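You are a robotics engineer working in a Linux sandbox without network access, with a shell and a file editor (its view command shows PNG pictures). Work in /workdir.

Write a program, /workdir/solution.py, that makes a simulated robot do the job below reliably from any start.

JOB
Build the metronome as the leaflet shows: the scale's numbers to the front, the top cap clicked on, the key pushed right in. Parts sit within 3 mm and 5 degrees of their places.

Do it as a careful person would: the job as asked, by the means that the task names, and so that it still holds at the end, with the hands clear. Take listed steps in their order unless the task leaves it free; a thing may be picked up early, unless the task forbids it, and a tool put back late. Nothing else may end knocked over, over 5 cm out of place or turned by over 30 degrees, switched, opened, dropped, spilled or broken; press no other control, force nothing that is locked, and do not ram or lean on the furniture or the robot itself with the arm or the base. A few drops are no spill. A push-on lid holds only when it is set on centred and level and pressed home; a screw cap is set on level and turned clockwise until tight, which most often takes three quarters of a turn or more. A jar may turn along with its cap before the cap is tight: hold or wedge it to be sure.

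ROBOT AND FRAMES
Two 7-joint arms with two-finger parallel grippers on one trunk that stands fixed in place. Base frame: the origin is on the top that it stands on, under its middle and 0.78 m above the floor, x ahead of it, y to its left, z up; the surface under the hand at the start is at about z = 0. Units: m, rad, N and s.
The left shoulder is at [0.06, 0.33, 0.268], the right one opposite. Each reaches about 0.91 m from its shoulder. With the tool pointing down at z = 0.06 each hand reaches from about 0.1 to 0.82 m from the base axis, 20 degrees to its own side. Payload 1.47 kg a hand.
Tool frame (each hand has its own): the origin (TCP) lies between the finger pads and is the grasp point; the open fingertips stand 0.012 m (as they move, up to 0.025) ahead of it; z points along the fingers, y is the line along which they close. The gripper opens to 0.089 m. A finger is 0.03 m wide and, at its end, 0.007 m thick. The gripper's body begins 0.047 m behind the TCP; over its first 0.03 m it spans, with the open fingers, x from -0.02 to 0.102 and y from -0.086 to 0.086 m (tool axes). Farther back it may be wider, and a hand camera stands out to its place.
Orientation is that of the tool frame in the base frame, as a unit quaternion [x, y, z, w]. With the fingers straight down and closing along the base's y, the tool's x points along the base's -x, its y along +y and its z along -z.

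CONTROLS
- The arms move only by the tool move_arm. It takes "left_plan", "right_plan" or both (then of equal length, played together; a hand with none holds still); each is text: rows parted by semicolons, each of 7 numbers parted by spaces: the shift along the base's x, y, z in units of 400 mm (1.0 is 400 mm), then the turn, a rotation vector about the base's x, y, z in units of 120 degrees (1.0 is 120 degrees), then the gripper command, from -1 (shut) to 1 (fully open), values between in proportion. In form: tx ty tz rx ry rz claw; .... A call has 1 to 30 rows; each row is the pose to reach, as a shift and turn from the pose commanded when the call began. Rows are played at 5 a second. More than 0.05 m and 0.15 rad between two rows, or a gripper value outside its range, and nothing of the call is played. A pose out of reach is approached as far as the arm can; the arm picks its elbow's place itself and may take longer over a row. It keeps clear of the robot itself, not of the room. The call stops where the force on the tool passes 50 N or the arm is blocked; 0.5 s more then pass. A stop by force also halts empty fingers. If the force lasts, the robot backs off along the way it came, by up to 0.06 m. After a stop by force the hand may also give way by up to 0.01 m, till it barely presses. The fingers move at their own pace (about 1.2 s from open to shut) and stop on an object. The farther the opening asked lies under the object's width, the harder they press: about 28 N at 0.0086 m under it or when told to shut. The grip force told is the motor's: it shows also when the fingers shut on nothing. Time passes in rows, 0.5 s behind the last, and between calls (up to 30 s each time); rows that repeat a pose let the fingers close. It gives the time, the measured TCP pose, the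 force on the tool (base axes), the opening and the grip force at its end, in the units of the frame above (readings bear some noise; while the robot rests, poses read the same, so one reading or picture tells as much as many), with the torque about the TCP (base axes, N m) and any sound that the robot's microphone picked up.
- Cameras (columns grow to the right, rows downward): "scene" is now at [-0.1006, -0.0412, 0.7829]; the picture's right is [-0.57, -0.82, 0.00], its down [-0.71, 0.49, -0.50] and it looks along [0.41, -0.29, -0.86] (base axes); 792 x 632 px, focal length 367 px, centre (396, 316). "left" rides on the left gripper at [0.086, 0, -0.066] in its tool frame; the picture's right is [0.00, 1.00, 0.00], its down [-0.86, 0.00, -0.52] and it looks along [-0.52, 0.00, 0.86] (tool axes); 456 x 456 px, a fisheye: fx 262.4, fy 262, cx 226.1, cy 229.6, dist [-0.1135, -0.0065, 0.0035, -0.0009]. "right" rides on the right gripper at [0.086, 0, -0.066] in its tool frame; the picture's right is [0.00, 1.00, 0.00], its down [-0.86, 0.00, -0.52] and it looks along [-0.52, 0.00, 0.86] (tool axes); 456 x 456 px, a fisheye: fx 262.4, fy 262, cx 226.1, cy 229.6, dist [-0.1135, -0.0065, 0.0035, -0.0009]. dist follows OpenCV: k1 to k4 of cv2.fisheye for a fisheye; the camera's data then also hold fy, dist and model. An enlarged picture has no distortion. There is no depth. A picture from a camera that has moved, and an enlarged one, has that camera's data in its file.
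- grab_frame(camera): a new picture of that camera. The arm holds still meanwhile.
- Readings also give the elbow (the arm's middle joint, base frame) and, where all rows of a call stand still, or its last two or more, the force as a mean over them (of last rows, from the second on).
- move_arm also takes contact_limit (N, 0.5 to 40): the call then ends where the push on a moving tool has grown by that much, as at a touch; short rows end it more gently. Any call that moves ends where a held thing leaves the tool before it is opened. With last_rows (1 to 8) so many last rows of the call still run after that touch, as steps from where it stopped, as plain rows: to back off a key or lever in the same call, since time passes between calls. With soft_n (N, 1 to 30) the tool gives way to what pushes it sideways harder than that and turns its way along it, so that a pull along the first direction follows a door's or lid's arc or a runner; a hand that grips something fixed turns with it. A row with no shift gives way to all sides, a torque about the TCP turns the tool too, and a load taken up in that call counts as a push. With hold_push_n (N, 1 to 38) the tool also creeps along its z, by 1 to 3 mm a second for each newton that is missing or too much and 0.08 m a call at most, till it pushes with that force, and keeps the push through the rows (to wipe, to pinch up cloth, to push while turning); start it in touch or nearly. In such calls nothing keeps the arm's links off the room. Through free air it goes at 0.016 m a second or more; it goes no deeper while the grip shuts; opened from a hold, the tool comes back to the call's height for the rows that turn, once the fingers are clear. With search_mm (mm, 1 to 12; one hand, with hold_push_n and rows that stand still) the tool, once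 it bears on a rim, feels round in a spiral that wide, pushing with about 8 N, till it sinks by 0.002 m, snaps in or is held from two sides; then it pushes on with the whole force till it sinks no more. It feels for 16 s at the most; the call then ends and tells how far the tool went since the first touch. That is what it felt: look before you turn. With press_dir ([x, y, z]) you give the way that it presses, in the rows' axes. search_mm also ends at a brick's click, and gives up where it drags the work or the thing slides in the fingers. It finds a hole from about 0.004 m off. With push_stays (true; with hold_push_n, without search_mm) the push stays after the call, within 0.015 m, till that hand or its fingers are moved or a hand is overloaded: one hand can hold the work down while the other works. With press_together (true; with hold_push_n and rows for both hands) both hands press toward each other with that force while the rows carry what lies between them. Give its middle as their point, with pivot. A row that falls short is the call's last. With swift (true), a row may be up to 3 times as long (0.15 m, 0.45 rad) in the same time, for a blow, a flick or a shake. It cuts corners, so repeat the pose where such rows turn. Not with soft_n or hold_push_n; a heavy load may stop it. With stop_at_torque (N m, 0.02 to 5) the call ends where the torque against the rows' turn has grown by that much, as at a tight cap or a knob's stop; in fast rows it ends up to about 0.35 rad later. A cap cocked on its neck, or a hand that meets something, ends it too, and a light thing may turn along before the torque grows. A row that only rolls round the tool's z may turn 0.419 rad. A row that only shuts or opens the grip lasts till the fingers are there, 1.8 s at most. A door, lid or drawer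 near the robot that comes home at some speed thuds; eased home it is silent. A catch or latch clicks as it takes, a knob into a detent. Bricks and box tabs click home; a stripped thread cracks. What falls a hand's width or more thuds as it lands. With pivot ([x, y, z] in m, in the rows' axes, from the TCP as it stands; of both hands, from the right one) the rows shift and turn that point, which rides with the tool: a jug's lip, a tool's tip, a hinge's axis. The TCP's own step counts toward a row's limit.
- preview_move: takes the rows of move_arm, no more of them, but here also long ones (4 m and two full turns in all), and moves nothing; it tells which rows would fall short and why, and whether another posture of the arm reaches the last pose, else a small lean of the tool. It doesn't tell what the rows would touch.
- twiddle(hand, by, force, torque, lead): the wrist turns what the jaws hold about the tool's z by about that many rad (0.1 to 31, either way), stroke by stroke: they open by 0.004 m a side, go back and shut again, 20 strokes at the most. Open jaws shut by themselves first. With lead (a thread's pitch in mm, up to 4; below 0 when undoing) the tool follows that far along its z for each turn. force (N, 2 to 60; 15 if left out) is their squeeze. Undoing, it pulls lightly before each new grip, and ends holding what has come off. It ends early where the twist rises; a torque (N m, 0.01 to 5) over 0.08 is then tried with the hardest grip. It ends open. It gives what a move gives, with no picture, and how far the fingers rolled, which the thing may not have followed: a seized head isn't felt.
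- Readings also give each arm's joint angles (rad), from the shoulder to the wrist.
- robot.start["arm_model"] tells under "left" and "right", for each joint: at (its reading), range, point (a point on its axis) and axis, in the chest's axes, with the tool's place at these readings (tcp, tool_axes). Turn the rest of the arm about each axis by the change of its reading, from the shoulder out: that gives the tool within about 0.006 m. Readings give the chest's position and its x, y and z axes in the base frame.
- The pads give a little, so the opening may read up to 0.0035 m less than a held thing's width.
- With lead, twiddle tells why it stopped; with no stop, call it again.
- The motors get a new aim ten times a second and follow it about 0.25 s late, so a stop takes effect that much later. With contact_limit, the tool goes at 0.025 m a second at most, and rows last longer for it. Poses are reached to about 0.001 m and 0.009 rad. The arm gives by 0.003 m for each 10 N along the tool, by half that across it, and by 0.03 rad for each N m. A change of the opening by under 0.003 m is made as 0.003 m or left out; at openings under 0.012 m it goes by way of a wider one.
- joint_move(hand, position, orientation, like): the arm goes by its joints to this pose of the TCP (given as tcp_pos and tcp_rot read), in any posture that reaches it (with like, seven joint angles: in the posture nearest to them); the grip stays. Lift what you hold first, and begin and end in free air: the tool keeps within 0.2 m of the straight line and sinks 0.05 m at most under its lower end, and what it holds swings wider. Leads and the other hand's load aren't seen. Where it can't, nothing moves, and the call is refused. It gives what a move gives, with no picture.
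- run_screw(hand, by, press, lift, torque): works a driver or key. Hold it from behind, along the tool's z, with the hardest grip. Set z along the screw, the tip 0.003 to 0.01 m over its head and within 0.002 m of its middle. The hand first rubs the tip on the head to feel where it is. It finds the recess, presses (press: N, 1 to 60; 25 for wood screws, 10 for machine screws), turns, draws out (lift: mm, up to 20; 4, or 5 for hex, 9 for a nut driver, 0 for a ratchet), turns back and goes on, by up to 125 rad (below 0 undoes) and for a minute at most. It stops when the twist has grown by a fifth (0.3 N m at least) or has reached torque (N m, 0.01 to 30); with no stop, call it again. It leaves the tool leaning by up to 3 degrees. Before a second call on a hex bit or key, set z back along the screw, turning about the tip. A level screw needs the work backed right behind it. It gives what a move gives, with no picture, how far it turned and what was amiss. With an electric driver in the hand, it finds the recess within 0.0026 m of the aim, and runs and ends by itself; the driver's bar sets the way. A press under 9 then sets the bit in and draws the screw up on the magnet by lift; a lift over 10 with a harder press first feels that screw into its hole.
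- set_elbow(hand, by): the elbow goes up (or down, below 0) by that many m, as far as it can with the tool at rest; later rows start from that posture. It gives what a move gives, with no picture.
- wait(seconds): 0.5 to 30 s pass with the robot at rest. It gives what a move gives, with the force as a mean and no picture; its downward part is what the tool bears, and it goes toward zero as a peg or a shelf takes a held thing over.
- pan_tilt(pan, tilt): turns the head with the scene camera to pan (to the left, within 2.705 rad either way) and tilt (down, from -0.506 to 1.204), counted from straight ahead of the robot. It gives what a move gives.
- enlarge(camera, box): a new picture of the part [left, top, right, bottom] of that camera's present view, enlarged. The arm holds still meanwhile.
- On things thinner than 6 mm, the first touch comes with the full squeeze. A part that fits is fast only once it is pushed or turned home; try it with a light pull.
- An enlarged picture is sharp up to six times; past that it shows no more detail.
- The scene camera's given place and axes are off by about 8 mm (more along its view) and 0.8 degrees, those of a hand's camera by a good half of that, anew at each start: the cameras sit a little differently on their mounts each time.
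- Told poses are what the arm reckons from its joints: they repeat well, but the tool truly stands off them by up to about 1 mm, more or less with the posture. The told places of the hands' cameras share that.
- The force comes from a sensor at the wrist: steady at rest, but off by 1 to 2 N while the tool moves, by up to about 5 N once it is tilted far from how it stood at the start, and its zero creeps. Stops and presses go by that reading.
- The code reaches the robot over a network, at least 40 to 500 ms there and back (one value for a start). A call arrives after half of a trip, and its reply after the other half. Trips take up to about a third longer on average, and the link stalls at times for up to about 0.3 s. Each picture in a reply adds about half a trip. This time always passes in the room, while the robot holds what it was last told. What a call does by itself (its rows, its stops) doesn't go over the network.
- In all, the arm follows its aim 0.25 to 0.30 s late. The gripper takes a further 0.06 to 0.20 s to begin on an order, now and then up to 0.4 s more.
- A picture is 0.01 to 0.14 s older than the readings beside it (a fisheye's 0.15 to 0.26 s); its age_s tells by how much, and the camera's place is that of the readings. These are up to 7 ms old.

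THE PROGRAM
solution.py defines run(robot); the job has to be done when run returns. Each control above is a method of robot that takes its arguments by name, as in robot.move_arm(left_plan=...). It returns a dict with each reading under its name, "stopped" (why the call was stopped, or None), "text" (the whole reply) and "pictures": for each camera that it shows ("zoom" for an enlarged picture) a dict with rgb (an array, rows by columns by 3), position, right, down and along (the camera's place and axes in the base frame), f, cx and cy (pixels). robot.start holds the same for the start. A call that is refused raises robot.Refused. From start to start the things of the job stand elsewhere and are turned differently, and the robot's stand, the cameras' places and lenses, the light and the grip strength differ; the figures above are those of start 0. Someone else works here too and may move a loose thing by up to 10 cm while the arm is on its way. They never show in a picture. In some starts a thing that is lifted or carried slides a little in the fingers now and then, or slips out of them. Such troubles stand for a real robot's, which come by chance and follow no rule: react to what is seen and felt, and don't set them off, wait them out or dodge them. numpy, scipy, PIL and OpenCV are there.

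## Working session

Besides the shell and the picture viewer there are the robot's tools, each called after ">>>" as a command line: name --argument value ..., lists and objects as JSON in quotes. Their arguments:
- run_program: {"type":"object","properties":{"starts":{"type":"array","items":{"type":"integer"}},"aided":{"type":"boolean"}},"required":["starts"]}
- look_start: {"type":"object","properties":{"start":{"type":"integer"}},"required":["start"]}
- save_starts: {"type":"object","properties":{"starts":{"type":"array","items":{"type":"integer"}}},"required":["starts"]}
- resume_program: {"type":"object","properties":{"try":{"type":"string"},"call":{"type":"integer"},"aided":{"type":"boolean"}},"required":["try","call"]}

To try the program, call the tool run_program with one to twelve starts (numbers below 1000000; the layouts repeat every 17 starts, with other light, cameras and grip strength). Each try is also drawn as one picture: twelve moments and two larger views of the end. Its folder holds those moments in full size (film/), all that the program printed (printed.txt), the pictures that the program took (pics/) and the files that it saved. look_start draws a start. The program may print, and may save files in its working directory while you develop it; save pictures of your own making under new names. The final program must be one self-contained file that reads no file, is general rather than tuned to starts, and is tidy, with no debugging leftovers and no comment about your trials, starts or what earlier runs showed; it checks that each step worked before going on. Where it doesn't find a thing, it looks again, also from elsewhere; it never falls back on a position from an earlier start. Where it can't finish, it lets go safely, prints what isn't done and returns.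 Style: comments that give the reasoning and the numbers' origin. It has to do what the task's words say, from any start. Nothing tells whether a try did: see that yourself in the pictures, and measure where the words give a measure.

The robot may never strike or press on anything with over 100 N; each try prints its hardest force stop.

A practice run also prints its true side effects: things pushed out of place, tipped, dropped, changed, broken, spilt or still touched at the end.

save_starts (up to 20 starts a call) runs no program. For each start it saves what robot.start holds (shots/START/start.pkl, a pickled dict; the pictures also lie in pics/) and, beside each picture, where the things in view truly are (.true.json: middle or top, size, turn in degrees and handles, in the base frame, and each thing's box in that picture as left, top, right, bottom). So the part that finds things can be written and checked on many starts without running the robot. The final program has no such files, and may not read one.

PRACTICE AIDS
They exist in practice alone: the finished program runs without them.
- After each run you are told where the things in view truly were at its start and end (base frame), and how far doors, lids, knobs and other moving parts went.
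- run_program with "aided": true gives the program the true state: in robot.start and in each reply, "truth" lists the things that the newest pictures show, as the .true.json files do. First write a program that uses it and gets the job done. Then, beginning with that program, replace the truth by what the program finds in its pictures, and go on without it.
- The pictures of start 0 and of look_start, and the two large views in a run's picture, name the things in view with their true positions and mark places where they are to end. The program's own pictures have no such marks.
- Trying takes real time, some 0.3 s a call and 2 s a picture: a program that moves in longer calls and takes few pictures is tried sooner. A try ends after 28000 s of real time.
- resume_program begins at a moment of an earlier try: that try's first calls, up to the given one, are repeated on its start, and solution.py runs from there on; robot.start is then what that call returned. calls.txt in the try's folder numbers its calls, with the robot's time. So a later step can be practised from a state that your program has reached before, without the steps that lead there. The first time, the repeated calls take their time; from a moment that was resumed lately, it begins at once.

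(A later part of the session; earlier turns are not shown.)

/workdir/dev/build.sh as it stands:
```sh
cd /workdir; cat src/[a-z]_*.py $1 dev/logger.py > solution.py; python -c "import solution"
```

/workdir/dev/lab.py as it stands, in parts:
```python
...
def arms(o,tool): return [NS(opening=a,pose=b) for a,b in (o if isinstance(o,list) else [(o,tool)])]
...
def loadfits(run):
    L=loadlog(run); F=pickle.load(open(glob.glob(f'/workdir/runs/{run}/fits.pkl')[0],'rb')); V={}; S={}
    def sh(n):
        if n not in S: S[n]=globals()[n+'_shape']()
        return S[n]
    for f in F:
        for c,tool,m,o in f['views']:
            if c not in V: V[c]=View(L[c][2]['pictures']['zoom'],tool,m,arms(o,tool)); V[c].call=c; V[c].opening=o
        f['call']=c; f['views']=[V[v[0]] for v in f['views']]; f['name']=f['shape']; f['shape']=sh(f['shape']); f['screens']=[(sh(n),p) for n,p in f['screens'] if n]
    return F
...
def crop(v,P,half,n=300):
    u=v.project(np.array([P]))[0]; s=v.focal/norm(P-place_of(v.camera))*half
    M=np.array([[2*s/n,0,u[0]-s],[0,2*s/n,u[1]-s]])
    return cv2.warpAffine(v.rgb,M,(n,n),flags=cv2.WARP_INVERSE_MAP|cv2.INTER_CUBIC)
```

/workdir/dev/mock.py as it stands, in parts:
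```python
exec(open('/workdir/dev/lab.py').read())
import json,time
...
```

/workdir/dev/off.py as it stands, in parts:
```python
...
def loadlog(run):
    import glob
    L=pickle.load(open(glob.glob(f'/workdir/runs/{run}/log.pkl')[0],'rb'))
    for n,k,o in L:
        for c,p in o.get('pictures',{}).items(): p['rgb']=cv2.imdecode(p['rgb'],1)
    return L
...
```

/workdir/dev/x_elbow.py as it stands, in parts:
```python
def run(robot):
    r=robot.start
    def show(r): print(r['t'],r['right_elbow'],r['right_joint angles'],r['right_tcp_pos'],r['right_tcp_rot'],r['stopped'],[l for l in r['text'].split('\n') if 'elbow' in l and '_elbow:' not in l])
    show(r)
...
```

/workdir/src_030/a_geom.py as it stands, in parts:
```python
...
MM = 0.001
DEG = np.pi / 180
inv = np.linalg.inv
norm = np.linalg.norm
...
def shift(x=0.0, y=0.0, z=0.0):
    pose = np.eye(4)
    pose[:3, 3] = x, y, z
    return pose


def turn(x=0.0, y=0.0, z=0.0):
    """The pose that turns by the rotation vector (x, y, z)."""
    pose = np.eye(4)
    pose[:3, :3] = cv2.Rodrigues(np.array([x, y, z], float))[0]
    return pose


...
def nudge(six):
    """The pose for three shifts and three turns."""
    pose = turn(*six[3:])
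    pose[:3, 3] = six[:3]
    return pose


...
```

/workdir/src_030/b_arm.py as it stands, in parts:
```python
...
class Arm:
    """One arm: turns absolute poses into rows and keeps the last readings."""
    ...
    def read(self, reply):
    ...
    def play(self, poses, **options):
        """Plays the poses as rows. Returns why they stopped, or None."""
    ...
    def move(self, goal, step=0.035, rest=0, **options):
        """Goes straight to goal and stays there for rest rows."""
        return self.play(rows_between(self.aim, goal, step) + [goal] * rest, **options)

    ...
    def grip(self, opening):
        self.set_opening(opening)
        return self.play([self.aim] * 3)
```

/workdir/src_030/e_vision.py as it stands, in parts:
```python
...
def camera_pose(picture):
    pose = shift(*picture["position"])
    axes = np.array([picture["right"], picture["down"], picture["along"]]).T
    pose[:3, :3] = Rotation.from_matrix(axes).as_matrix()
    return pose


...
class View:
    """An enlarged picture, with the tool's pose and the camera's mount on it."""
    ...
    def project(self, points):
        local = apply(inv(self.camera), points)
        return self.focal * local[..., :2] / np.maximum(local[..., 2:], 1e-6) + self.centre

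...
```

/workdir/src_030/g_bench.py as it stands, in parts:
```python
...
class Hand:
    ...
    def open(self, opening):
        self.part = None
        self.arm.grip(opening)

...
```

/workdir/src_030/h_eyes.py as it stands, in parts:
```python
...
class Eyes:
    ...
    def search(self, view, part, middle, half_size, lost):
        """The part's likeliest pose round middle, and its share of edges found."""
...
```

>>> run_program --starts '[0,1,2,3,4,5,6,7]' --aided true

```text
start 0: the program ran to its end; ended at 362 s after 164 calls; force stops 2, the hardest at 66 N; side effects: none; picture: runs/031_start0/film.png
truly, at the start (base frame, m): clockwork movement middle [0.211, -0.015, 0.028], turned 26.0 degrees; tempo scale middle [0.309, -0.175, 0.083], turned -90.0 degrees; pendulum rod middle [0.302, -0.103, 0.086], turned -90.0 degrees; sliding weight middle [0.221, -0.147, 0.016], turned 131.0 degrees; pyramid case middle [0.233, -0.477, 0.1], turned -25.0 degrees; winding key middle [0.211, -0.601, 0.022], turned -90.0 degrees; top cap middle [0.31, -0.601, 0.022], turned 94.0 degrees; battery tester middle [0.592, 0.07, 0.563], turned 7.0 degrees; mug middle [0.588, -0.119, 0.588], turned -95.0 degrees; desk calculator seven button middle [0.541, -0.261, 0.561], slid to -0.0 (shut 0.0, open 0.003); desk calculator eight button middle [0.566, -0.258, 0.561], slid to -0.0 (shut 0.0, open 0.003); desk calculator four button middle [0.544, -0.287, 0.561], slid to -0.0 (shut 0.0, open 0.003); silver bangle middle [0.28, -0.82, 0.006], turned 0.0 degrees; desk calculator middle [0.582, -0.275, 0.549], turned 7.0 degrees; bench lamp middle [0.501, 0.01, 0.228], turned -90.0 degrees; ultrasonic cleaner start button middle [0.407, -0.72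, 0.048], slid to -0.0 (shut 0.0, open 0.003)
truly, at the end (base frame, m): clockwork movement middle [0.248, -0.152, 0.037], turned -27.0 degrees; tempo scale middle [0.29, -0.154, 0.017], turned -167.0 degrees; pendulum rod middle [0.114, -0.37, 0.005], turned -44.0 degrees; sliding weight middle [0.221, -0.147, 0.016], turned 130.0 degrees; pyramid case middle [0.234, -0.487, 0.1], turned -46.0 degrees; winding key middle [0.211, -0.601, 0.022], turned -90.0 degrees; top cap middle [0.291, -0.386, 0.022], turned 156.0 degrees; leaflet middle [0.45, -0.31, 0.154], turned -90.0 degrees; battery tester middle [0.592, 0.07, 0.563], turned 7.0 degrees; desk calculator four button middle [0.544, -0.287, 0.561], slid to -0.0 (shut 0.0, open 0.003); battery tester contact spring middle [0.574, 0.04, 0.574], slid to -0.0 (shut 0.0, open 0.002); cell phone middle [0.595, 0.047, 0.545], turned -75.0 degrees; desk calculator seven button middle [0.541, -0.261, 0.561], slid to -0.0 (shut 0.0, open 0.003); metronome plinth middle [0.259, -0.31, 0.023], turned -90.0 degrees; battery tester test button middle [0.614, 0.053, 0.576], slid to -0.0 (shut 0.0, open 0.003); desk calculator eight button middle [0.566, -0.258, 0.561], slid to -0.0 (shut 0.0, open 0.003)
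truly, parts that move: desk calculator seven button slides from 0 (shut) to 3 (open) mm: -0 at the start, -0 to -0 on the way, -0 at the end; desk calculator eight button slides from 0 (shut) to 3 (open) mm: -0 at the start, -0 to -0 on the way, -0 at the end; desk calculator four button slides from 0 (shut) to 3 (open) mm: -0 at the start, -0 to -0 on the way, -0 at the end; ultrasonic cleaner start button slides from 0 (shut) to 3 (open) mm: -0 at the start, -0 to -0 on the way, -0 at the end; ultrasonic cleaner lid turns from 0 (shut) to 100 (open) degrees: -0 at the start, -0 to -0 on the way, -0 at the end; bench lamp switch slides from 0 (shut) to 2 (open) mm: -0 at the start, -0 to -0 on the way, -0 at the end; battery tester contact spring slides from 0 (shut) to 2 (open) mm: -0 at the start, -0 to -0 on the way, -0 at the end; battery tester test button slides from 0 (shut) to 3 (open) mm: -0 at the start, -0 to -0 on the way, -0 at the end

start 1: the program ran to its end; ended at 629 s after 264 calls; force stops 1, the hardest at 71 N; side effects: none; picture: runs/031_start1/film.png
truly, at the start (base frame, m): clockwork movement middle [0.219, -0.02, 0.028], turned -85.0 degrees; tempo scale middle [0.309, -0.175, 0.083], turned -90.0 degrees; pendulum rod middle [0.302, -0.103, 0.086], turned -90.0 degrees; sliding weight middle [0.214, -0.165, 0.016], turned 12.0 degrees; pyramid case middle [0.196, -0.472, 0.1], turned 40.0 degrees; winding key middle [0.211, -0.601, 0.022], turned -90.0 degrees; top cap middle [0.296, -0.595, 0.022], turned -90.0 degrees; mug middle [0.588, -0.119, 0.588], turned -95.0 degrees; silver bangle middle [0.28, -0.82, 0.006], turned 0.0 degrees; desk calculator middle [0.594, -0.287, 0.549], turned 3.0 degrees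; bench lamp middle [0.501, 0.01, 0.228], turned -90.0 degrees; ultrasonic cleaner start button middle [0.407, -0.72, 0.048], slid to -0.0 (shut 0.0, open 0.003); running medal middle [0.36, -0.83, 0.003], turned 0.0 degrees; denim patch middle [0.263, -0.996, 0.001], its own corners [[0.198, -1.065, 0.001], [0.326, -1.058, 0.005], [0.325, -0.931, 0.001], [0.197, -0.937, 0.001]], 100% lying open; leaflet middle [0.45, -0.31, 0.154], turned -90.0 degrees
truly, at the end (base frame, m): 
truly, parts that move: ultrasonic cleaner start button slides from 0 (shut) to 3 (open) mm: -0 at the start, -0 to -0 on the way, -0 at the end; ultrasonic cleaner lid turns from 0 (shut) to 100 (open) degrees: -0 at the start, -0 to -0 on the way, -0 at the end; bench lamp switch slides from 0 (shut) to 2 (open) mm: -0 at the start, -0 to -0 on the way, -0 at the end

start 2: the program ran to its end; ended at 442 s after 209 calls; force stops 0; side effects: none; picture: runs/031_start2/film.png
truly, at the start (base frame, m): clockwork movement middle [0.22, -0.066, 0.028], turned 63.0 degrees; tempo scale middle [0.309, -0.225, 0.083], turned -90.0 degrees; pendulum rod middle [0.302, -0.153, 0.086], turned -90.0 degrees; sliding weight middle [0.225, -0.255, 0.016], turned 172.0 degrees; pyramid case middle [0.208, -0.508, 0.1], turned -150.0 degrees; winding key middle [0.211, -0.651, 0.022], turned -90.0 degrees; top cap middle [0.326, -0.65, 0.022], turned -69.0 degrees; mug middle [0.588, -0.169, 0.588], turned -95.0 degrees; silver bangle middle [0.28, -0.87, 0.006], turned 0.0 degrees; bench lamp middle [0.501, -0.04, 0.228], turned -90.0 degrees; ultrasonic cleaner start button middle [0.407, -0.77, 0.048], slid to -0.0 (shut 0.0, open 0.003); desk calculator middle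 [0.588, -0.333, 0.549], turned 8.0 degrees; running medal middle [0.36, -0.88, 0.003], turned 0.0 degrees
truly, at the end (base frame, m): clockwork movement middle [0.258, -0.36, 0.044], turned -90.0 degrees; tempo scale middle [0.295, -0.215, 0.032], turned -21.0 degrees; pendulum rod middle [0.127, -0.36, 0.005], turned -177.0 degrees; sliding weight middle [0.368, -0.602, 0.008], turned 118.0 degrees; pyramid case middle [0.261, -0.36, 0.116], turned -90.0 degrees; winding key middle [0.232, -0.602, 0.011], turned -46.0 degrees; top cap middle [0.26, -0.579, 0.023], turned -28.0 degrees; leaflet middle [0.45, -0.36, 0.154], turned -90.0 degrees; metronome plinth middle [0.26, -0.36, 0.023], turned -90.0 degrees; project board middle [0.259, -0.36, 0.019], turned -90.0 degrees; desk calculator middle [0.588, -0.333, 0.549], turned 8.0 degrees
truly, parts that move: ultrasonic cleaner start button slides from 0 (shut) to 3 (open) mm: -0 at the start, -0 to -0 on the way, -0 at the end; ultrasonic cleaner lid turns from 0 (shut) to 100 (open) degrees: -0 at the start, -0 to -0 on the way, -0 at the end; bench lamp switch slides from 0 (shut) to 2 (open) mm: -0 at the start, -0 to -0 on the way, -0 at the end

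start 3: the program ran to its end; ended at 601 s after 261 calls; force stops 0; side effects: none; picture: runs/031_start3/film.png
truly, at the start (base frame, m): clockwork movement middle [0.269, -0.115, 0.028], turned -158.0 degrees; tempo scale middle [0.309, -0.275, 0.083], turned -90.0 degrees; pendulum rod middle [0.302, -0.203, 0.086], turned -90.0 degrees; sliding weight middle [0.211, -0.181, 0.016], turned -33.0 degrees; pyramid case middle [0.252, -0.557, 0.1], turned -114.0 degrees; winding key middle [0.211, -0.701, 0.022], turned -90.0 degrees; top cap middle [0.297, -0.695, 0.022], turned -90.0 degrees; cell phone middle [0.588, -0.05, 0.545], turned -90.0 degrees; battery tester middle [0.591, -0.026, 0.563], turned -8.0 degrees; mug middle [0.588, -0.219, 0.588], turned -95.0 degrees; bench lamp middle [0.501, -0.09, 0.228], turned -90.0 degrees; desk calculator seven button middle [0.545, -0.354, 0.561], slid to -0.0 (shut 0.0, open 0.003); desk calculator eight button middle [0.571, -0.352, 0.561], slid to -0.0 (shut 0.0, open 0.003); desk calculator four button middle [0.546, -0.38, 0.561], slid to -0.0 (shut 0.0, open 0.003); desk calculator nine button middle [0.597, -0.351, 0.561], slid to -0.0 (shut 0.0, open 0.003)
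truly, at the end (base frame, m): clockwork movement middle [0.258, -0.41, 0.044], turned -90.0 degrees; tempo scale middle [0.283, -0.338, 0.083], turned -111.0 degrees; pendulum rod middle [0.227, -0.459, 0.042], turned -10.0 degrees; sliding weight middle [0.235, -0.311, 0.016], turned -67.0 degrees; pyramid case middle [0.248, -0.558, 0.1], turned -115.0 degrees; winding key middle [0.227, -0.664, 0.011], turned -94.0 degrees; top cap middle [0.341, -0.617, 0.028], turned -83.0 degrees; leaflet middle [0.45, -0.41, 0.154], turned -90.0 degrees; metronome plinth middle [0.26, -0.41, 0.023], turned -90.0 degrees; rechargeable battery middle [0.557, 0.081, 0.547], turned -86.0 degrees; project board middle [0.259, -0.41, 0.019], turned -90.0 degrees; battery tester middle [0.591, -0.026, 0.563], turned -8.0 degrees; cell phone middle [0.588, -0.05, 0.545], turned -90.0 degrees; desk calculator one button middle [0.548, -0.406, 0.561], slid to -0.0 (shut 0.0, open 0.003); desk calculator clear button middle [0.549, -0.432, 0.561], slid to -0.0 (shut 0.0, open 0.003); desk calculator four button middle [0.546, -0.38, 0.561], slid to -0.0 (shut 0.0, open 0.003)
truly, parts that move: desk calculator seven button slides from 0 (shut) to 3 (open) mm: -0 at the start, -0 to -0 on the way, -0 at the end; desk calculator eight button slides from 0 (shut) to 3 (open) mm: -0 at the start, -0 to -0 on the way, -0 at the end; desk calculator four button slides from 0 (shut) to 3 (open) mm: -0 at the start, -0 to -0 on the way, -0 at the end; desk calculator nine button slides from 0 (shut) to 3 (open) mm: -0 at the start, -0 to -0 on the way, -0 at the end; ultrasonic cleaner lid turns from 0 (shut) to 100 (open) degrees: -0 at the start, -0 to -0 on the way, -0 at the end; ultrasonic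 cleaner start button slides from 0 (shut) to 3 (open) mm: -0 at the start, -0 to -0 on the way, -0 at the end; desk calculator one button slides from 0 (shut) to 3 (open) mm: -0 at the start, -0 to -0 on the way, -0 at the end; desk calculator clear button slides from 0 (shut) to 3 (open) mm: -0 at the start, -0 to -0 on the way, -0 at the end

start 4: the program ran to its end; ended at 705 s after 262 calls; force stops 1, the hardest at 60 N; side effects: none; picture: runs/031_start4/film.png
truly, at the start (base frame, m): clockwork movement middle [0.219, -0.022, 0.028], turned 157.0 degrees; tempo scale middle [0.309, -0.175, 0.083], turned -90.0 degrees; pendulum rod middle [0.302, -0.103, 0.086], turned -90.0 degrees; sliding weight middle [0.252, -0.09, 0.016], turned -81.0 degrees; pyramid case middle [0.271, -0.485, 0.1], turned -96.0 degrees; winding key middle [0.211, -0.601, 0.022], turned -90.0 degrees; top cap middle [0.296, -0.595, 0.022], turned -90.0 degrees; mug middle [0.588, -0.119, 0.588], turned -95.0 degrees; silver bangle middle [0.28, -0.82, 0.006], turned 0.0 degrees; desk calculator middle [0.588, -0.275, 0.549], turned 11.0 degrees; bench lamp middle [0.501, 0.01, 0.228], turned -90.0 degrees; ultrasonic cleaner start button middle [0.407, -0.72, 0.048], slid to -0.0 (shut 0.0, open 0.003); running medal middle [0.36, -0.83, 0.003], turned 0.0 degrees; denim patch middle [0.263, -0.996, 0.001], its own corners [[0.198, -1.065, 0.001], [0.326, -1.058, 0.005], [0.325, -0.931, 0.001], [0.197, -0.937, 0.001]], 100% lying open; leaflet middle [0.45, -0.31, 0.154], turned -90.0 degrees
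truly, at the end (base frame, m): clockwork movement middle [0.281, -0.012, 0.028], turned 120.0 degrees; tempo scale middle [0.361, -0.169, 0.009], turned -172.0 degrees; pendulum rod middle [0.236, -0.356, 0.029], turned 158.0 degrees; sliding weight middle [0.252, -0.089, 0.016], turned -73.0 degrees; pyramid case middle [0.257, -0.472, 0.1], turned -80.0 degrees; winding key middle [0.234, -0.568, 0.011], turned -83.0 degrees; top cap middle [0.332, -0.599, 0.022], turned 110.0 degrees; leaflet middle [0.45, -0.31, 0.154], turned -90.0 degrees; metronome plinth middle [0.26, -0.31, 0.023], turned -90.0 degrees; project board middle [0.259, -0.31, 0.019], turned -90.0 degrees; battery tester middle [0.577, 0.042, 0.563], turned 9.0 degrees; battery tester contact spring middle [0.561, 0.01, 0.574], slid to -0.0 (shut 0.0, open 0.002); cell phone middle [0.581, 0.018, 0.545], turned -73.0 degrees; battery tester test button middle [0.6, 0.025, 0.576], slid to -0.0 (shut 0.0, open 0.003); desk calculator middle [0.588, -0.275, 0.549], turned 11.0 degrees
truly, parts that move: ultrasonic cleaner start button slides from 0 (shut) to 3 (open) mm: -0 at the start, -0 to -0 on the way, -0 at the end; ultrasonic cleaner lid turns from 0 (shut) to 100 (open) degrees: -0 at the start, -0 to -0 on the way, -0 at the end; bench lamp switch slides from 0 (shut) to 2 (open) mm: -0 at the start, -0 to -0 on the way, -0 at the end; battery tester contact spring slides from 0 (shut) to 2 (open) mm: -0 at the start, -0 to -0 on the way, -0 at the end; battery tester test button slides from 0 (shut) to 3 (open) mm: -0 at the start, -0 to -0 on the way, -0 at the end

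start 5: the program ran to its end; ended at 744 s after 280 calls; force stops 1, the hardest at 61 N; side effects: none; picture: runs/031_start5/film.png
truly, at the start (base frame, m): clockwork movement middle [0.261, -0.143, 0.028], turned -140.0 degrees; tempo scale middle [0.309, -0.275, 0.083], turned -90.0 degrees; pendulum rod middle [0.302, -0.203, 0.086], turned -90.0 degrees; sliding weight middle [0.205, -0.295, 0.016], turned 172.0 degrees; pyramid case middle [0.207, -0.569, 0.1], turned 20.0 degrees; winding key middle [0.211, -0.701, 0.022], turned -90.0 degrees; top cap middle [0.315, -0.69, 0.022], turned 83.0 degrees; mug middle [0.588, -0.219, 0.588], turned -95.0 degrees; silver bangle middle [0.28, -0.92, 0.006], turned 0.0 degrees; desk calculator seven button middle [0.538, -0.363, 0.561], slid to -0.0 (shut 0.0, open 0.003); bench lamp middle [0.501, -0.09, 0.228], turned -90.0 degrees; ultrasonic cleaner start button middle [0.407, -0.82, 0.048], slid to -0.0 (shut 0.0, open 0.003); desk calculator eight button middle [0.564, -0.361, 0.561], slid to -0.0 (shut 0.0, open 0.003); desk calculator four button middle [0.54, -0.389, 0.561], slid to -0.0 (shut 0.0, open 0.003); desk calculator nine button middle [0.59, -0.359, 0.561], slid to -0.0 (shut 0.0, open 0.003); running medal middle [0.36, -0.93, 0.003], turned 0.0 degrees
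truly, at the end (base frame, m): clockwork movement middle [0.257, -0.409, 0.044], turned -91.0 degrees; tempo scale middle [0.335, -0.358, 0.061], turned -100.0 degrees; pendulum rod middle [0.217, -0.429, 0.03], turned -6.0 degrees; sliding weight middle [0.219, -0.29, 0.016], turned -154.0 degrees; pyramid case middle [0.213, -0.583, 0.105], turned 16.0 degrees; top cap middle [0.303, -0.63, 0.022], turned 145.0 degrees; leaflet middle [0.45, -0.41, 0.154], turned -90.0 degrees; metronome plinth middle [0.259, -0.41, 0.023], turned -90.0 degrees; rechargeable battery middle [0.552, 0.055, 0.547], turned -92.0 degrees; project board middle [0.259, -0.41, 0.019], turned -90.0 degrees; battery tester middle [0.587, -0.042, 0.563], turned -4.0 degrees; desk calculator one button middle [0.542, -0.415, 0.561], slid to -0.0 (shut 0.0, open 0.003); desk calculator four button middle [0.54, -0.389, 0.561], slid to -0.0 (shut 0.0, open 0.003); desk calculator clear button middle [0.545, -0.441, 0.561], slid to -0.0 (shut 0.0, open 0.003); cell phone middle [0.586, -0.065, 0.545], turned -86.0 degrees; desk calculator seven button middle [0.538, -0.363, 0.561], slid to -0.0 (shut 0.0, open 0.003)
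truly, parts that move: desk calculator seven button slides from 0 (shut) to 3 (open) mm: -0 at the start, -0 to -0 on the way, -0 at the end; ultrasonic cleaner start button slides from 0 (shut) to 3 (open) mm: -0 at the start, -0 to -0 on the way, -0 at the end; desk calculator eight button slides from 0 (shut) to 3 (open) mm: -0 at the start, -0 to -0 on the way, -0 at the end; desk calculator four button slides from 0 (shut) to 3 (open) mm: -0 at the start, -0 to -0 on the way, -0 at the end; desk calculator nine button slides from 0 (shut) to 3 (open) mm: -0 at the start, -0 to -0 on the way, -0 at the end; ultrasonic cleaner lid turns from 0 (shut) to 100 (open) degrees: -0 at the start, -0 to -0 on the way, -0 at the end; desk calculator one button slides from 0 (shut) to 3 (open) mm: -0 at the start, -0 to -0 on the way, -0 at the end; desk calculator clear button slides from 0 (shut) to 3 (open) mm: -0 at the start, -0 to -0 on the way, -0 at the end

start 6: the program ran to its end; ended at 426 s after 203 calls; force stops 0; side effects: none; picture: runs/031_start6/film.png
truly, at the start (base frame, m): clockwork movement middle [0.233, -0.176, 0.028], turned -55.0 degrees; tempo scale middle [0.309, -0.175, 0.083], turned -90.0 degrees; pendulum rod middle [0.302, -0.103, 0.086], turned -90.0 degrees; sliding weight middle [0.285, -0.066, 0.016], turned 147.0 degrees; pyramid case middle [0.272, -0.485, 0.1], turned -96.0 degrees; winding key middle [0.212, -0.601, 0.022], turned -90.0 degrees; top cap middle [0.294, -0.609, 0.022], turned 99.0 degrees; rechargeable battery middle [0.54, 0.168, 0.547], turned -50.0 degrees; mug middle [0.588, -0.119, 0.588], turned -95.0 degrees; desk calculator seven button middle [0.546, -0.265, 0.561], slid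 to -0.0 (shut 0.0, open 0.003); desk calculator eight button middle [0.572, -0.26, 0.561], slid to -0.0 (shut 0.0, open 0.003); desk calculator four button middle [0.551, -0.29, 0.561], slid to -0.0 (shut 0.0, open 0.003); silver bangle middle [0.28, -0.82, 0.006], turned 0.0 degrees; desk calculator nine button middle [0.597, -0.255, 0.561], slid to -0.0 (shut 0.0, open 0.003); desk calculator middle [0.588, -0.275, 0.549], turned 11.0 degrees; desk calculator five button middle [0.577, -0.285, 0.561], slid to -0.0 (shut 0.0, open 0.003)
truly, at the end (base frame, m): clockwork movement middle [0.258, -0.31, 0.044], turned -90.0 degrees; tempo scale middle [0.25, -0.163, 0.01], turned 180.0 degrees; pendulum rod middle [0.131, -0.319, 0.005], turned -178.0 degrees; sliding weight middle [0.19, 0.155, 0.01], turned 131.0 degrees; pyramid case middle [0.26, -0.311, 0.116], turned -90.0 degrees; winding key middle [0.243, -0.559, 0.011], turned -63.0 degrees; top cap middle [0.274, -0.478, 0.022], turned 100.0 degrees; leaflet middle [0.45, -0.31, 0.154], turned -90.0 degrees; metronome plinth middle [0.26, -0.31, 0.023], turned -90.0 degrees; rechargeable battery middle [0.54, 0.168, 0.547], turned -50.0 degrees; project board middle [0.259, -0.31, 0.019], turned -90.0 degrees; battery tester middle [0.589, 0.068, 0.563], turned -2.0 degrees; cell phone middle [0.588, 0.044, 0.545], turned -85.0 degrees; desk calculator four button middle [0.551, -0.29, 0.561], slid to -0.0 (shut 0.0, open 0.003); desk calculator seven button middle [0.546, -0.265, 0.561], slid to -0.0 (shut 0.0, open 0.003); desk calculator one button middle [0.556, -0.316, 0.561], slid to -0.0 (shut 0.0, open 0.003)
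truly, parts that move: desk calculator seven button slides from 0 (shut) to 3 (open) mm: -0 at the start, -0 to -0 on the way, -0 at the end; desk calculator eight button slides from 0 (shut) to 3 (open) mm: -0 at the start, -0 to -0 on the way, -0 at the end; desk calculator four button slides from 0 (shut) to 3 (open) mm: -0 at the start, -0 to -0 on the way, -0 at the end; desk calculator nine button slides from 0 (shut) to 3 (open) mm: -0 at the start, -0 to -0 on the way, -0 at the end; desk calculator five button slides from 0 (shut) to 3 (open) mm: -0 at the start, -0 to -0 on the way, -0 at the end; ultrasonic cleaner start button slides from 0 (shut) to 3 (open) mm: -0 at the start, -0 to -0 on the way, -0 at the end; ultrasonic cleaner lid turns from 0 (shut) to 100 (open) degrees: -0 at the start, -0 to -0 on the way, -0 at the end; desk calculator one button slides from 0 (shut) to 3 (open) mm: -0 at the start, -0 to -0 on the way, -0 at the end

start 7: the program ran to its end; ended at 494 s after 213 calls; force stops 0; side effects: none; picture: runs/031_start7/film.png
truly, at the start (base frame, m): clockwork movement middle [0.22, -0.185, 0.028], turned -82.0 degrees; tempo scale middle [0.309, -0.175, 0.083], turned -90.0 degrees; pendulum rod middle [0.302, -0.103, 0.086], turned -90.0 degrees; sliding weight middle [0.312, -0.214, 0.016], turned -173.0 degrees; pyramid case middle [0.216, -0.479, 0.1], turned 80.0 degrees; winding key middle [0.211, -0.601, 0.022], turned -90.0 degrees; top cap middle [0.296, -0.595, 0.022], turned -90.0 degrees; cell phone middle [0.589, 0.025, 0.545], turned -80.0 degrees; mug middle [0.588, -0.119, 0.588], turned -95.0 degrees; battery tester middle [0.587, 0.049, 0.563], turned 2.0 degrees; rechargeable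 battery middle [0.562, 0.127, 0.547], turned -75.0 degrees; desk calculator seven button middle [0.546, -0.265, 0.561], slid to -0.0 (shut 0.0, open 0.003); desk calculator eight button middle [0.572, -0.26, 0.561], slid to -0.0 (shut 0.0, open 0.003); desk calculator four button middle [0.551, -0.29, 0.561], slid to -0.0 (shut 0.0, open 0.003); desk calculator nine button middle [0.597, -0.255, 0.561], slid to -0.0 (shut 0.0, open 0.003); desk calculator middle [0.588, -0.275, 0.549], turned 11.0 degrees
truly, at the end (base frame, m): clockwork movement middle [0.258, -0.31, 0.044], turned -90.0 degrees; tempo scale middle [0.284, -0.158, 0.01], turned -43.0 degrees; pendulum rod middle [0.127, -0.317, 0.005], turned 1.0 degrees; sliding weight middle [0.186, -0.17, 0.018], turned 122.0 degrees; pyramid case middle [0.259, -0.31, 0.116], turned -90.0 degrees; winding key middle [0.23, -0.562, 0.011], turned -86.0 degrees; top cap middle [0.277, -0.485, 0.022], turned -86.0 degrees; leaflet middle [0.45, -0.31, 0.154], turned -90.0 degrees; metronome plinth middle [0.26, -0.31, 0.023], turned -90.0 degrees; project board middle [0.259, -0.31, 0.019], turned -90.0 degrees; rechargeable battery middle [0.562, 0.127, 0.547], turned -75.0 degrees; battery tester middle [0.587, 0.049, 0.563], turned 2.0 degrees; battery tester contact spring middle [0.568, 0.02, 0.574], slid to -0.0 (shut 0.0, open 0.002); desk calculator four button middle [0.551, -0.29, 0.561], slid to -0.0 (shut 0.0, open 0.003); desk calculator seven button middle [0.546, -0.265, 0.561], slid to -0.0 (shut 0.0, open 0.003); cell phone middle [0.589, 0.025, 0.545], turned -80.0 degrees
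truly, parts that move: desk calculator seven button slides from 0 (shut) to 3 (open) mm: -0 at the start, -0 to -0 on the way, -0 at the end; desk calculator eight button slides from 0 (shut) to 3 (open) mm: -0 at the start, -0 to -0 on the way, -0 at the end; desk calculator four button slides from 0 (shut) to 3 (open) mm: -0 at the start, -0 to -0 on the way, -0 at the end; desk calculator nine button slides from 0 (shut) to 3 (open) mm: -0 at the start, -0 to -0 on the way, -0 at the end; ultrasonic cleaner start button slides from 0 (shut) to 3 (open) mm: -0 at the start, -0 to -0 on the way, -0 at the end; ultrasonic cleaner lid turns from 0 (shut) to 100 (open) degrees: -0 at the start, -0 to -0 on the way, -0 at the end; desk calculator one button slides from 0 (shut) to 3 (open) mm: -0 at the start, -0 to -0 on the way, -0 at the end; desk calculator clear button slides from 0 (shut) to 3 (open) mm: -0 at the start, -0 to -0 on the way, -0 at the end
```

```bash
cd /workdir; for s in 0 1 2 3 4 5 6 7; do echo "--- $s"; grep -E 'DROP|FELL|TROUBLE|BEFORE|stop ' runs/031_start$s/notes.txt | grep -v 'force on the tool changed\|slipped\|held thing' | cut -c1-150; done; cat runs/031_start1/printed.txt | tail
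```

```text
--- 0
31 BEFORE 26 28 31
49 FELL movement 44 46 49 [0.244, -0.157, 0.038] -28.00
59 DROP [283.5 -242.8 210.6 -150.0 -98.8 1.3]
70 FELL scale 65 67 70 [0.29, -0.154, 0.017] -167.00
80 DROP [236.8 -265.2 211.4 179.6 3.1 -0.7]
91 FELL rod 86 88 91 [0.114, -0.37, 0.005] -44.00
93 TROUBLE the weight is not where it was
119 DROP [230.9 -484.5 277.5 -151.5 -97.0 -0.0]
131 FELL case 126 128 131 [0.218, -0.491, 0.1] -37.00
141 DROP [278.6 -462.6 197.2 180.0 -2.5 0.5]
153 FELL cap 148 150 153 [0.275, -0.409, 0.022] 168.00
154 stop stopped in row 12 (right hand): the force on the tool passed its limit at 66 N (the readings are from after the stop); the commanded pose is 
154 TROUBLE the arm was stopped on its way
160 stop stopped in row 18 (right hand): the force on the tool passed its limit at 60 N (the readings are from after the stop); the commanded pose is 
160 TROUBLE the arm was stopped on its way
--- 1
31 BEFORE 26 28 31
64 DROP [284.3 -243.5 211.7 -148.8 -99.6 0.9]
75 FELL scale 70 72 75 [0.291, -0.151, 0.03] 143.00
85 DROP [240.2 -265.1 211.5 -179.9 -3.1 0.2]
96 FELL rod 91 93 96 [0.218, -0.353, 0.031] -167.00
106 DROP [224.4 -264.2 235.4 -178.1 -23.7 -0.0]
118 FELL weight 113 115 118 None None
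153 TROUBLE the case does not go in
198 TROUBLE the case does not go in
216 DROP [276.6 -485.4 203.9 155.3 -91.0 -0.2]
228 FELL cap 223 225 228 None None
229 stop stopped in row 12 (right hand): the force on the tool passed its limit at 71 N (the readings are from after the stop); the commanded pose is 
229 TROUBLE the arm was stopped on its way
248 DROP [218.6 -620.2 91.2 -100.9 -100.4 -41.1]
264 FELL key 259 261 264 None None
--- 2
37 BEFORE 32 34 37
72 DROP [283.8 -293.4 210.7 -149.2 -99.3 -0.0]
83 FELL scale 78 80 83 [0.297, -0.216, 0.033] -25.00
93 DROP [241.0 -314.6 210.7 179.9 3.1 -0.5]
104 FELL rod 99 101 104 [0.127, -0.36, 0.005] -177.00
114 DROP [244.0 -339.0 254.3 178.1 4.3 -24.7]
126 FELL weight 121 123 126 [0.368, -0.602, 0.008] 118.00
168 DROP [294.4 -544.8 206.3 -101.1 127.7 18.2]
180 FELL cap 175 177 180 [0.26, -0.579, 0.023] -28.00
193 DROP [217.6 -669.7 91.4 -101.6 -100.5 -40.7]
209 FELL key 204 206 209 [0.232, -0.602, 0.011] -46.00
--- 3
31 BEFORE 26 28 31
34 TROUBLE the movement is not where it was
76 DROP [286.7 -331.1 208.8 103.9 -146.0 -1.6]
87 FELL scale 82 84 87 [0.283, -0.338, 0.083] -111.00
97 DROP [237.1 -364.8 212.3 179.7 3.6 -1.1]
108 FELL rod 103 105 108 [0.227, -0.459, 0.042] -2.00
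119 DROP [226.4 -354.2 216.4 -176.8 32.9 -0.5]
131 FELL weight 126 128 131 [0.235, -0.311, 0.016] -67.00
163 TROUBLE the case does not go in
203 TROUBLE the case does not go in
220 DROP [275.3 -584.6 204.5 166.2 -68.7 0.2]
232 FELL cap 227 229 232 [0.341, -0.617, 0.028] -83.00
245 DROP [216.7 -723.1 91.4 -100.5 -101.1 -41.8]
261 FELL key 256 258 261 [0.227, -0.664, 0.011] -94.00
--- 4
31 BEFORE 26 28 31
33 TROUBLE the movement is not where it was
66 DROP [283.4 -243.3 210.8 -149.7 -99.1 1.1]
77 FELL scale 72 74 77 [0.361, -0.169, 0.009] -172.00
87 DROP [240.4 -265.3 211.0 179.9 2.2 0.2]
98 FELL rod 93 95 98 [0.236, -0.356, 0.029] 158.00
108 DROP [244.3 -117.2 101.4 172.0 52.9 0.2]
119 FELL weight 114 116 119 [0.252, -0.089, 0.016] -73.00
154 TROUBLE the case does not go in
197 TROUBLE the case does not go in
214 DROP [277.3 -484.9 204.6 155.4 -90.8 0.0]
226 FELL cap 221 223 226 [0.332, -0.599, 0.022] 110.00
227 stop stopped in row 9 (right hand): the force on the tool passed its limit at 60 N (the readings are from after the stop); the commanded pose is n
227 TROUBLE the arm was stopped on its way
246 DROP [217.6 -620.4 92.7 -101.6 -99.6 -40.3]
262 FELL key 257 259 262 [0.234, -0.568, 0.011] -83.00
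--- 5
37 BEFORE 32 34 37
73 DROP [286.5 -330.4 209.6 104.3 -146.1 -1.8]
84 FELL scale 79 81 84 [0.335, -0.357, 0.06] -100.00
94 DROP [236.5 -362.6 210.7 -179.8 -4.3 -0.0]
105 FELL rod 100 102 105 [0.217, -0.429, 0.03] -6.00
107 TROUBLE the weight is not where it was
123 DROP [218.2 -269.9 253.4 123.3 -122.8 8.7]
135 FELL weight 130 132 135 [0.219, -0.29, 0.016] -154.00
170 TROUBLE the case does not go in
214 TROUBLE the case does not go in
232 DROP [301.3 -629.6 220.3 -92.9 153.9 0.0]
244 FELL cap 239 241 244 [0.298, -0.624, 0.022] 135.00
245 stop stopped in row 11 (right hand): the force on the tool passed its limit at 61 N (the readings are from after the stop); the commanded pose is 
245 TROUBLE the arm was stopped on its way
264 DROP [218.9 -721.4 91.6 -100.3 -100.6 -42.1]
280 FELL key 275 277 280 [0.229, -0.667, 0.011] -76.00
--- 6
31 BEFORE 26 28 31
66 DROP [284.3 -243.3 211.3 -149.1 -99.4 0.7]
77 FELL scale 72 74 77 [0.25, -0.163, 0.01] 180.00
87 DROP [237.3 -264.8 212.5 179.6 4.0 -0.5]
98 FELL rod 93 95 98 [0.131, -0.319, 0.005] -178.00
108 DROP [243.9 -255.9 221.2 176.9 32.4 0.9]
120 FELL weight 115 117 120 [0.19, 0.155, 0.01] 131.00
162 DROP [276.3 -502.7 200.9 -160.3 81.7 -0.0]
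174 FELL cap 169 171 174 [0.274, -0.478, 0.022] 100.00
187 DROP [217.5 -619.8 92.1 -101.2 -100.4 -41.3]
203 FELL key 198 200 203 [0.243, -0.559, 0.011] -63.00
--- 7
31 BEFORE 26 28 31
74 DROP [283.9 -242.0 211.8 -149.1 -100.2 1.4]
85 FELL scale 80 82 85 [0.278, -0.172, 0.026] -33.00
95 DROP [236.9 -264.8 212.1 179.7 3.2 -0.7]
106 FELL rod 101 103 106 [0.127, -0.317, 0.005] 1.00
116 DROP [260.4 -281.6 250.7 163.0 58.8 -22.7]
128 FELL weight 123 125 128 [0.186, -0.17, 0.018] 122.00
172 DROP [276.8 -486.1 203.8 155.5 -90.5 -0.4]
184 FELL cap 179 181 184 [0.277, -0.485, 0.022] -86.00
197 DROP [219.4 -618.9 91.8 -101.2 -99.4 -40.4]
213 FELL key 208 210 213 [0.23, -0.562, 0.011] -86.00
```

```bash
cd /workdir; cat > dev/fell.py <<'E'
exec(open('/workdir/dev/lab.py').read())
import re
def fell(run):
    """yields name, views, before views, truth centre, yaw, board"""
    N=open(f'/workdir/runs/{run}/notes.txt').read(); L=loadlog(run); F=pickle.load(open(f'/workdir/runs/{run}/fits.pkl','rb'))
    mount=[v[2] for f in F for v in f['views'] if len(v[3])==1][-1]
    told=inv(pose_of(L[0][2]))@camera_pose(L[0][2]['pictures']['right'])
    def view(c):
        p=L[c][2]['pictures']['zoom']; tool=camera_pose(p)@inv(told); v=View(p,tool,mount,arms(0.089,tool)); v.call=c; return v
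    b=np.array(re.search(r'board \[(.*?)\]',N)[1].split(),float); board=nudge(b*np.repeat([MM,DEG],3))
    before=[view(int(c)) for c in re.search(r'BEFORE (.*)',N)[1].split()]
    for m in re.finditer(r'FELL (\w+) (\d+) (\d+) (\d+) (\[.*\]) (.*)',N):
        yield m[1],[view(int(m[i])) for i in (2,3,4)],before,np.array(eval(m[5])),float(m[6]),board
def pose_of(r):
    p=shift(*r['right_tcp_pos']); p[:3,:3]=Rotation.from_quat(r['right_tcp_rot']).as_matrix(); return p
E
cat > /tmp/v.py <<'E'
exec(open('/workdir/dev/fell.py').read())
R={}
for s in range(8):
    for n,V,B,c,y,board in fell(f'031_start{s}'):
        v=min(V,key=lambda v:norm(v.project(c[None])[0]/v.rgb.shape[1::-1]-.5))
        R.setdefault(n if n in('scale','rod') else 'x',[]).append(crop(v,c,0.095 if n in('scale','rod') else 0.05,190))
print(V[0].rgb.shape,[ (k,len(v)) for k,v in R.items()])
ims=sum(R.values(),[]); ims+=[ims[0]*0]*(-len(ims)%8)
cv2.imwrite('/tmp/m.png',np.vstack([np.hstack(ims[i:i+8]) for i in range(0,len(ims),8)])[...,::-1])
E
python /tmp/v.py
```

```text
(456, 456, 3) [('x', 21), ('scale', 8), ('rod', 8)]
```

View /tmp/m.png

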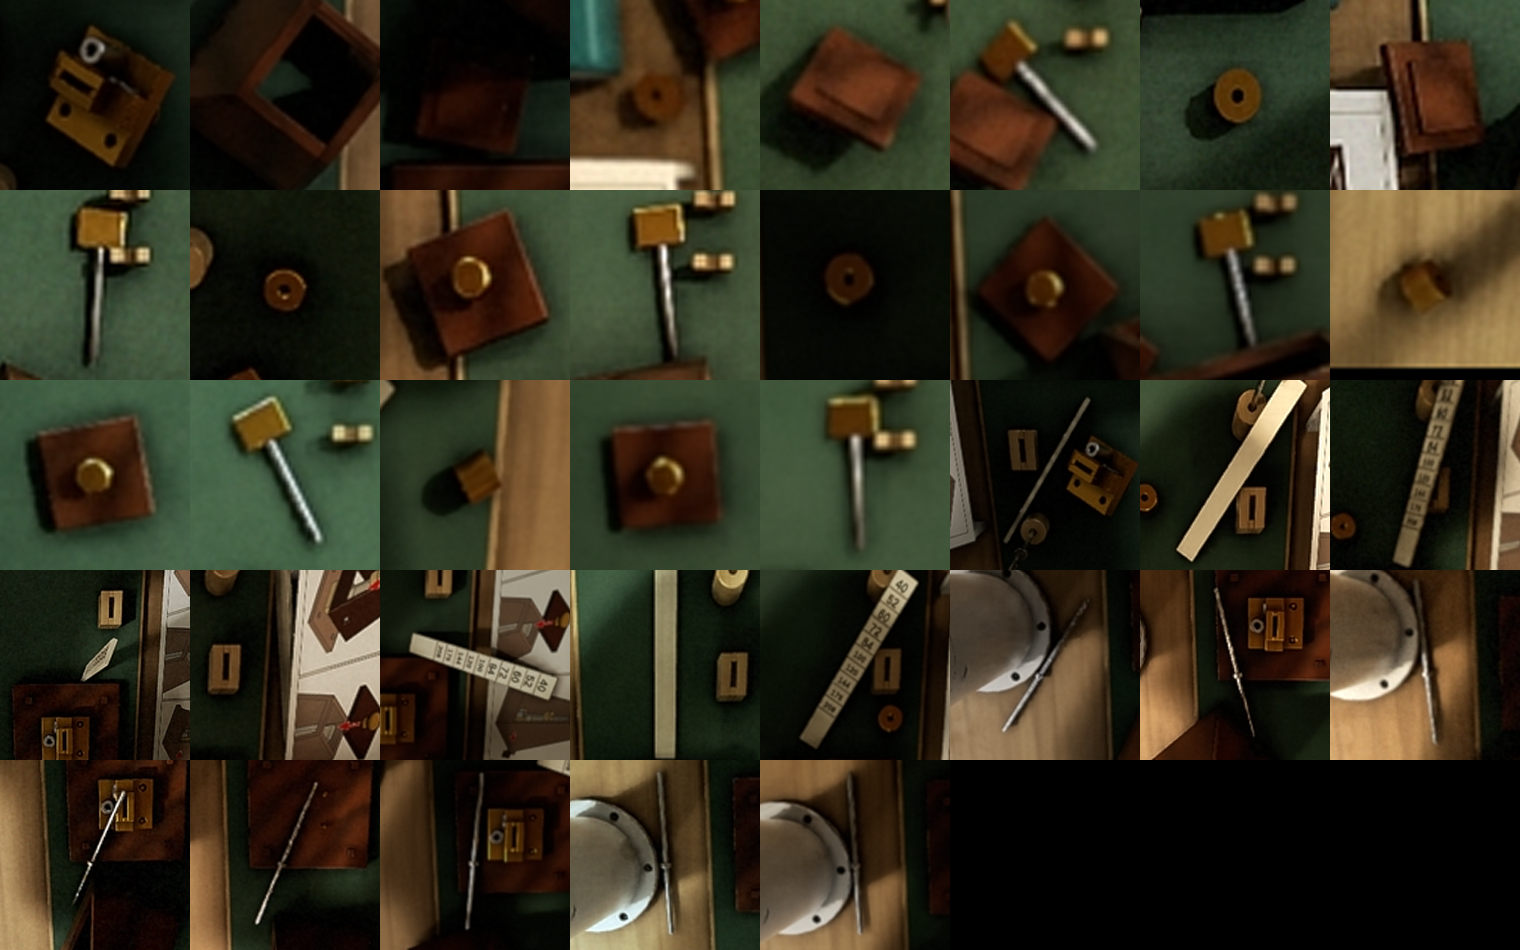

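```bash
cd /workdir; cat > dev/x_roll.py <<'E'

def run(robot):
    import pickle
    robot.start=dict(robot.start); robot.start['arm_model']=pickle.load(open('/workdir/shots/0/start.pkl','rb'))['arm_model']
    a=Arm(robot,'right'); a.asked=0
    T={}
    def show(tag):
        T.update({t['name']:t for t in a.reply.get('truth',[])}); P=np.array(T['metronome plinth']['centre'])
        print(tag,a.reply['stopped'],a.reply.get('heard'),a.force,a.reply['right_wrist_torque'],'o%.1f'%(a.opening/MM),' '.join('%s(%d,%d t%s)'%(n.split()[1][:3],*np.round((T[n]['centre']-P)[:2]*1000-s),T[n].get('tilt')) for n,s in (('clockwork movement',(-2,0)),('sliding weight',(-20,0)),('winding key',(-4,-43))) if n in T))
    a.move(a.aim,rest=1); show('start')
    P=shift(*T['winding key']['centre'][:2],0.0467)@turn(z=(T['winding key']['yaw']+90)*DEG)
    h=a.aim
    def roll(d0,d1):
        print(a.play([P@turn(y=d*DEG)@inv(P)@h for d in np.linspace(d0,d1,int(abs(d1-d0)/3)+2)]),end=' '); show('roll%d'%d1)
    roll(0,5)
    if abs(a.reply['right_wrist_torque'][1])<0.4:
        roll(5,20); roll(20,45); print(a.joints); roll(45,0); roll(0,-25); roll(-25,-45); print(a.joints); a.grip(0.022); show('open'); a.grip(0); roll(-45,0)
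    a.grip(0.022); show('open')
E
sh dev/build.sh dev/x_roll.py
```

```text
(no output)
```

>>> resume_program --try "030_start32" --call 263 --aided true

```text
start 32: the program ran to its end; ended at 616 s after 11 calls; force stops 0; side effects: met plinth is still touched; picture: runs/032_start32/film.png
truly, at the start (base frame, m): clockwork movement middle [0.258, -0.047, 0.028], turned -159.0 degrees; tempo scale middle [0.309, -0.175, 0.083], turned -90.0 degrees; pendulum rod middle [0.302, -0.103, 0.086], turned -90.0 degrees; sliding weight middle [0.264, -0.199, 0.016], turned -72.0 degrees; pyramid case middle [0.265, -0.463, 0.1], turned 80.0 degrees; winding key middle [0.212, -0.601, 0.022], turned -90.0 degrees; top cap middle [0.297, -0.595, 0.022], turned -90.0 degrees; cell phone middle [0.587, 0.013, 0.545], turned -77.0 degrees; battery tester middle [0.585, 0.037, 0.563], turned 5.0 degrees; mug middle [0.588, -0.119, 0.588], turned -95.0 degrees; desk calculator seven button middle [0.546, -0.265, 0.561], slid to -0.0 (shut 0.0, open 0.003); desk calculator eight button middle [0.572, -0.26, 0.561], slid to -0.0 (shut 0.0, open 0.003); desk calculator four button middle [0.551, -0.29, 0.561], slid to -0.0 (shut 0.0, open 0.003); silver bangle middle [0.28, -0.82, 0.006], turned 0.0 degrees; desk calculator nine button middle [0.597, -0.255, 0.561], slid to -0.0 (shut 0.0, open 0.003); desk calculator middle [0.588, -0.275, 0.549], turned 11.0 degrees
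truly, at the end (base frame, m): clockwork movement middle [0.257, -0.309, 0.044], turned -92.0 degrees; tempo scale middle [0.255, -0.309, 0.127], turned -92.0 degrees; pendulum rod middle [0.239, -0.31, 0.115], turned -107.0 degrees; sliding weight middle [0.239, -0.31, 0.135], turned -98.0 degrees; pyramid case middle [0.258, -0.31, 0.116], turned -90.0 degrees; winding key middle [0.254, -0.353, 0.047], turned -92.0 degrees; top cap middle [0.246, -0.31, 0.219], turned -90.0 degrees; metronome plinth middle [0.259, -0.31, 0.023], turned -90.0 degrees; project board middle [0.259, -0.31, 0.019], turned -90.0 degrees; leaflet middle [0.45, -0.31, 0.154], turned -90.0 degrees; ultrasonic cleaner middle [0.478, -0.66, 0.06], turned -90.0 degrees; ultrasonic cleaner start button middle [0.407, -0.72, 0.048], slid to -0.0 (shut 0.0, open 0.003); ultrasonic cleaner lid middle [0.497, -0.66, 0.124], turned to -0.0 degrees (shut 0.0, open 100.0); bench lamp middle [0.501, 0.01, 0.228], turned -90.0 degrees; silver bangle middle [0.28, -0.82, 0.006], turned 0.0 degrees
truly, parts that move: desk calculator seven button slides from 0 (shut) to 3 (open) mm: -0 at the start, -0 to -0 on the way, -0 at the end; desk calculator eight button slides from 0 (shut) to 3 (open) mm: -0 at the start, -0 to -0 on the way, -0 at the end; desk calculator four button slides from 0 (shut) to 3 (open) mm: -0 at the start, -0 to -0 on the way, -0 at the end; desk calculator nine button slides from 0 (shut) to 3 (open) mm: -0 at the start, -0 to -0 on the way, -0 at the end; ultrasonic cleaner start button slides from 0 (shut) to 3 (open) mm: -0 at the start, -0 to -0 on the way, -0 at the end; ultrasonic cleaner lid turns from 0 (shut) to 100 (open) degrees: -0 at the start, -0 to -0 on the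 way, -0 at the end; desk calculator one button slides from 0 (shut) to 3 (open) mm: -0 at the start, -0 to -0 on the way, -0 at the end; desk calculator clear button slides from 0 (shut) to 3 (open) mm: -0 at the start, -0 to -0 on the way, -0 at the end
start None None [ 0.6 -2.5  2.4] [0.03, -0.1, -0.13] o3.8 mov(0,1 t0) wei(0,-1 t2) key(-1,0 t1)
None roll5 None None [ 0.  -3.   1.3] [-0.12, -0.11, -0.14] o3.8 mov(0,1 t0) wei(0,-1 t2) key(-1,0 t6)
None roll20 None None [ 1.1 -1.8  3.9] [-0.08, -0.1, -0.11] o3.8 mov(0,1 t0) wei(0,-1 t2) key(-1,0 t20)
None roll45 None None [ 0.  -4.1  4.3] [-0.13, -0.16, -0.04] o3.8 mov(0,1 t0) wei(0,-1 t2) key(-1,0 t46)
[ 1.134 -1.436 -1.798  2.29  -0.628  1.716 -0.991]
None roll0 None None [ 0.  -2.7  1.1] [-0.08, -0.05, -0.05] o3.8 mov(0,1 t0) wei(0,-1 t2) key(-1,0 t1)
None roll-25 None None [-1.1 -3.   1.5] [0.11, -0.15, -0.14] o3.8 mov(0,1 t0) wei(0,-1 t2) key(-1,0 t25)
None roll-45 None None [-1.6 -3.6 -0.5] [0.14, -0.17, -0.06] o3.8 mov(0,1 t0) wei(0,-1 t2) key(-1,0 t44)
[-0.175 -1.684 -2.014  2.88  -0.998  1.393 -2.405]
open None None [-1.2 -0.6 -1. ] [0.17, -0.18, -0.03] o22.1 mov(0,1 t0) wei(0,-1 t2) key(-1,0 t45)
None roll0 None None [0.5 0.3 2.6] [0.04, -0.13, -0.17] o3.8 mov(0,1 t0) wei(0,0 t2) key(-1,1 t1)
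open None None [-0.6  0.2  0.6] [-0.09, -0.07, -0.04] o22.1 mov(0,1 t0) wei(0,0 t2) key(-1,0 t1)
```

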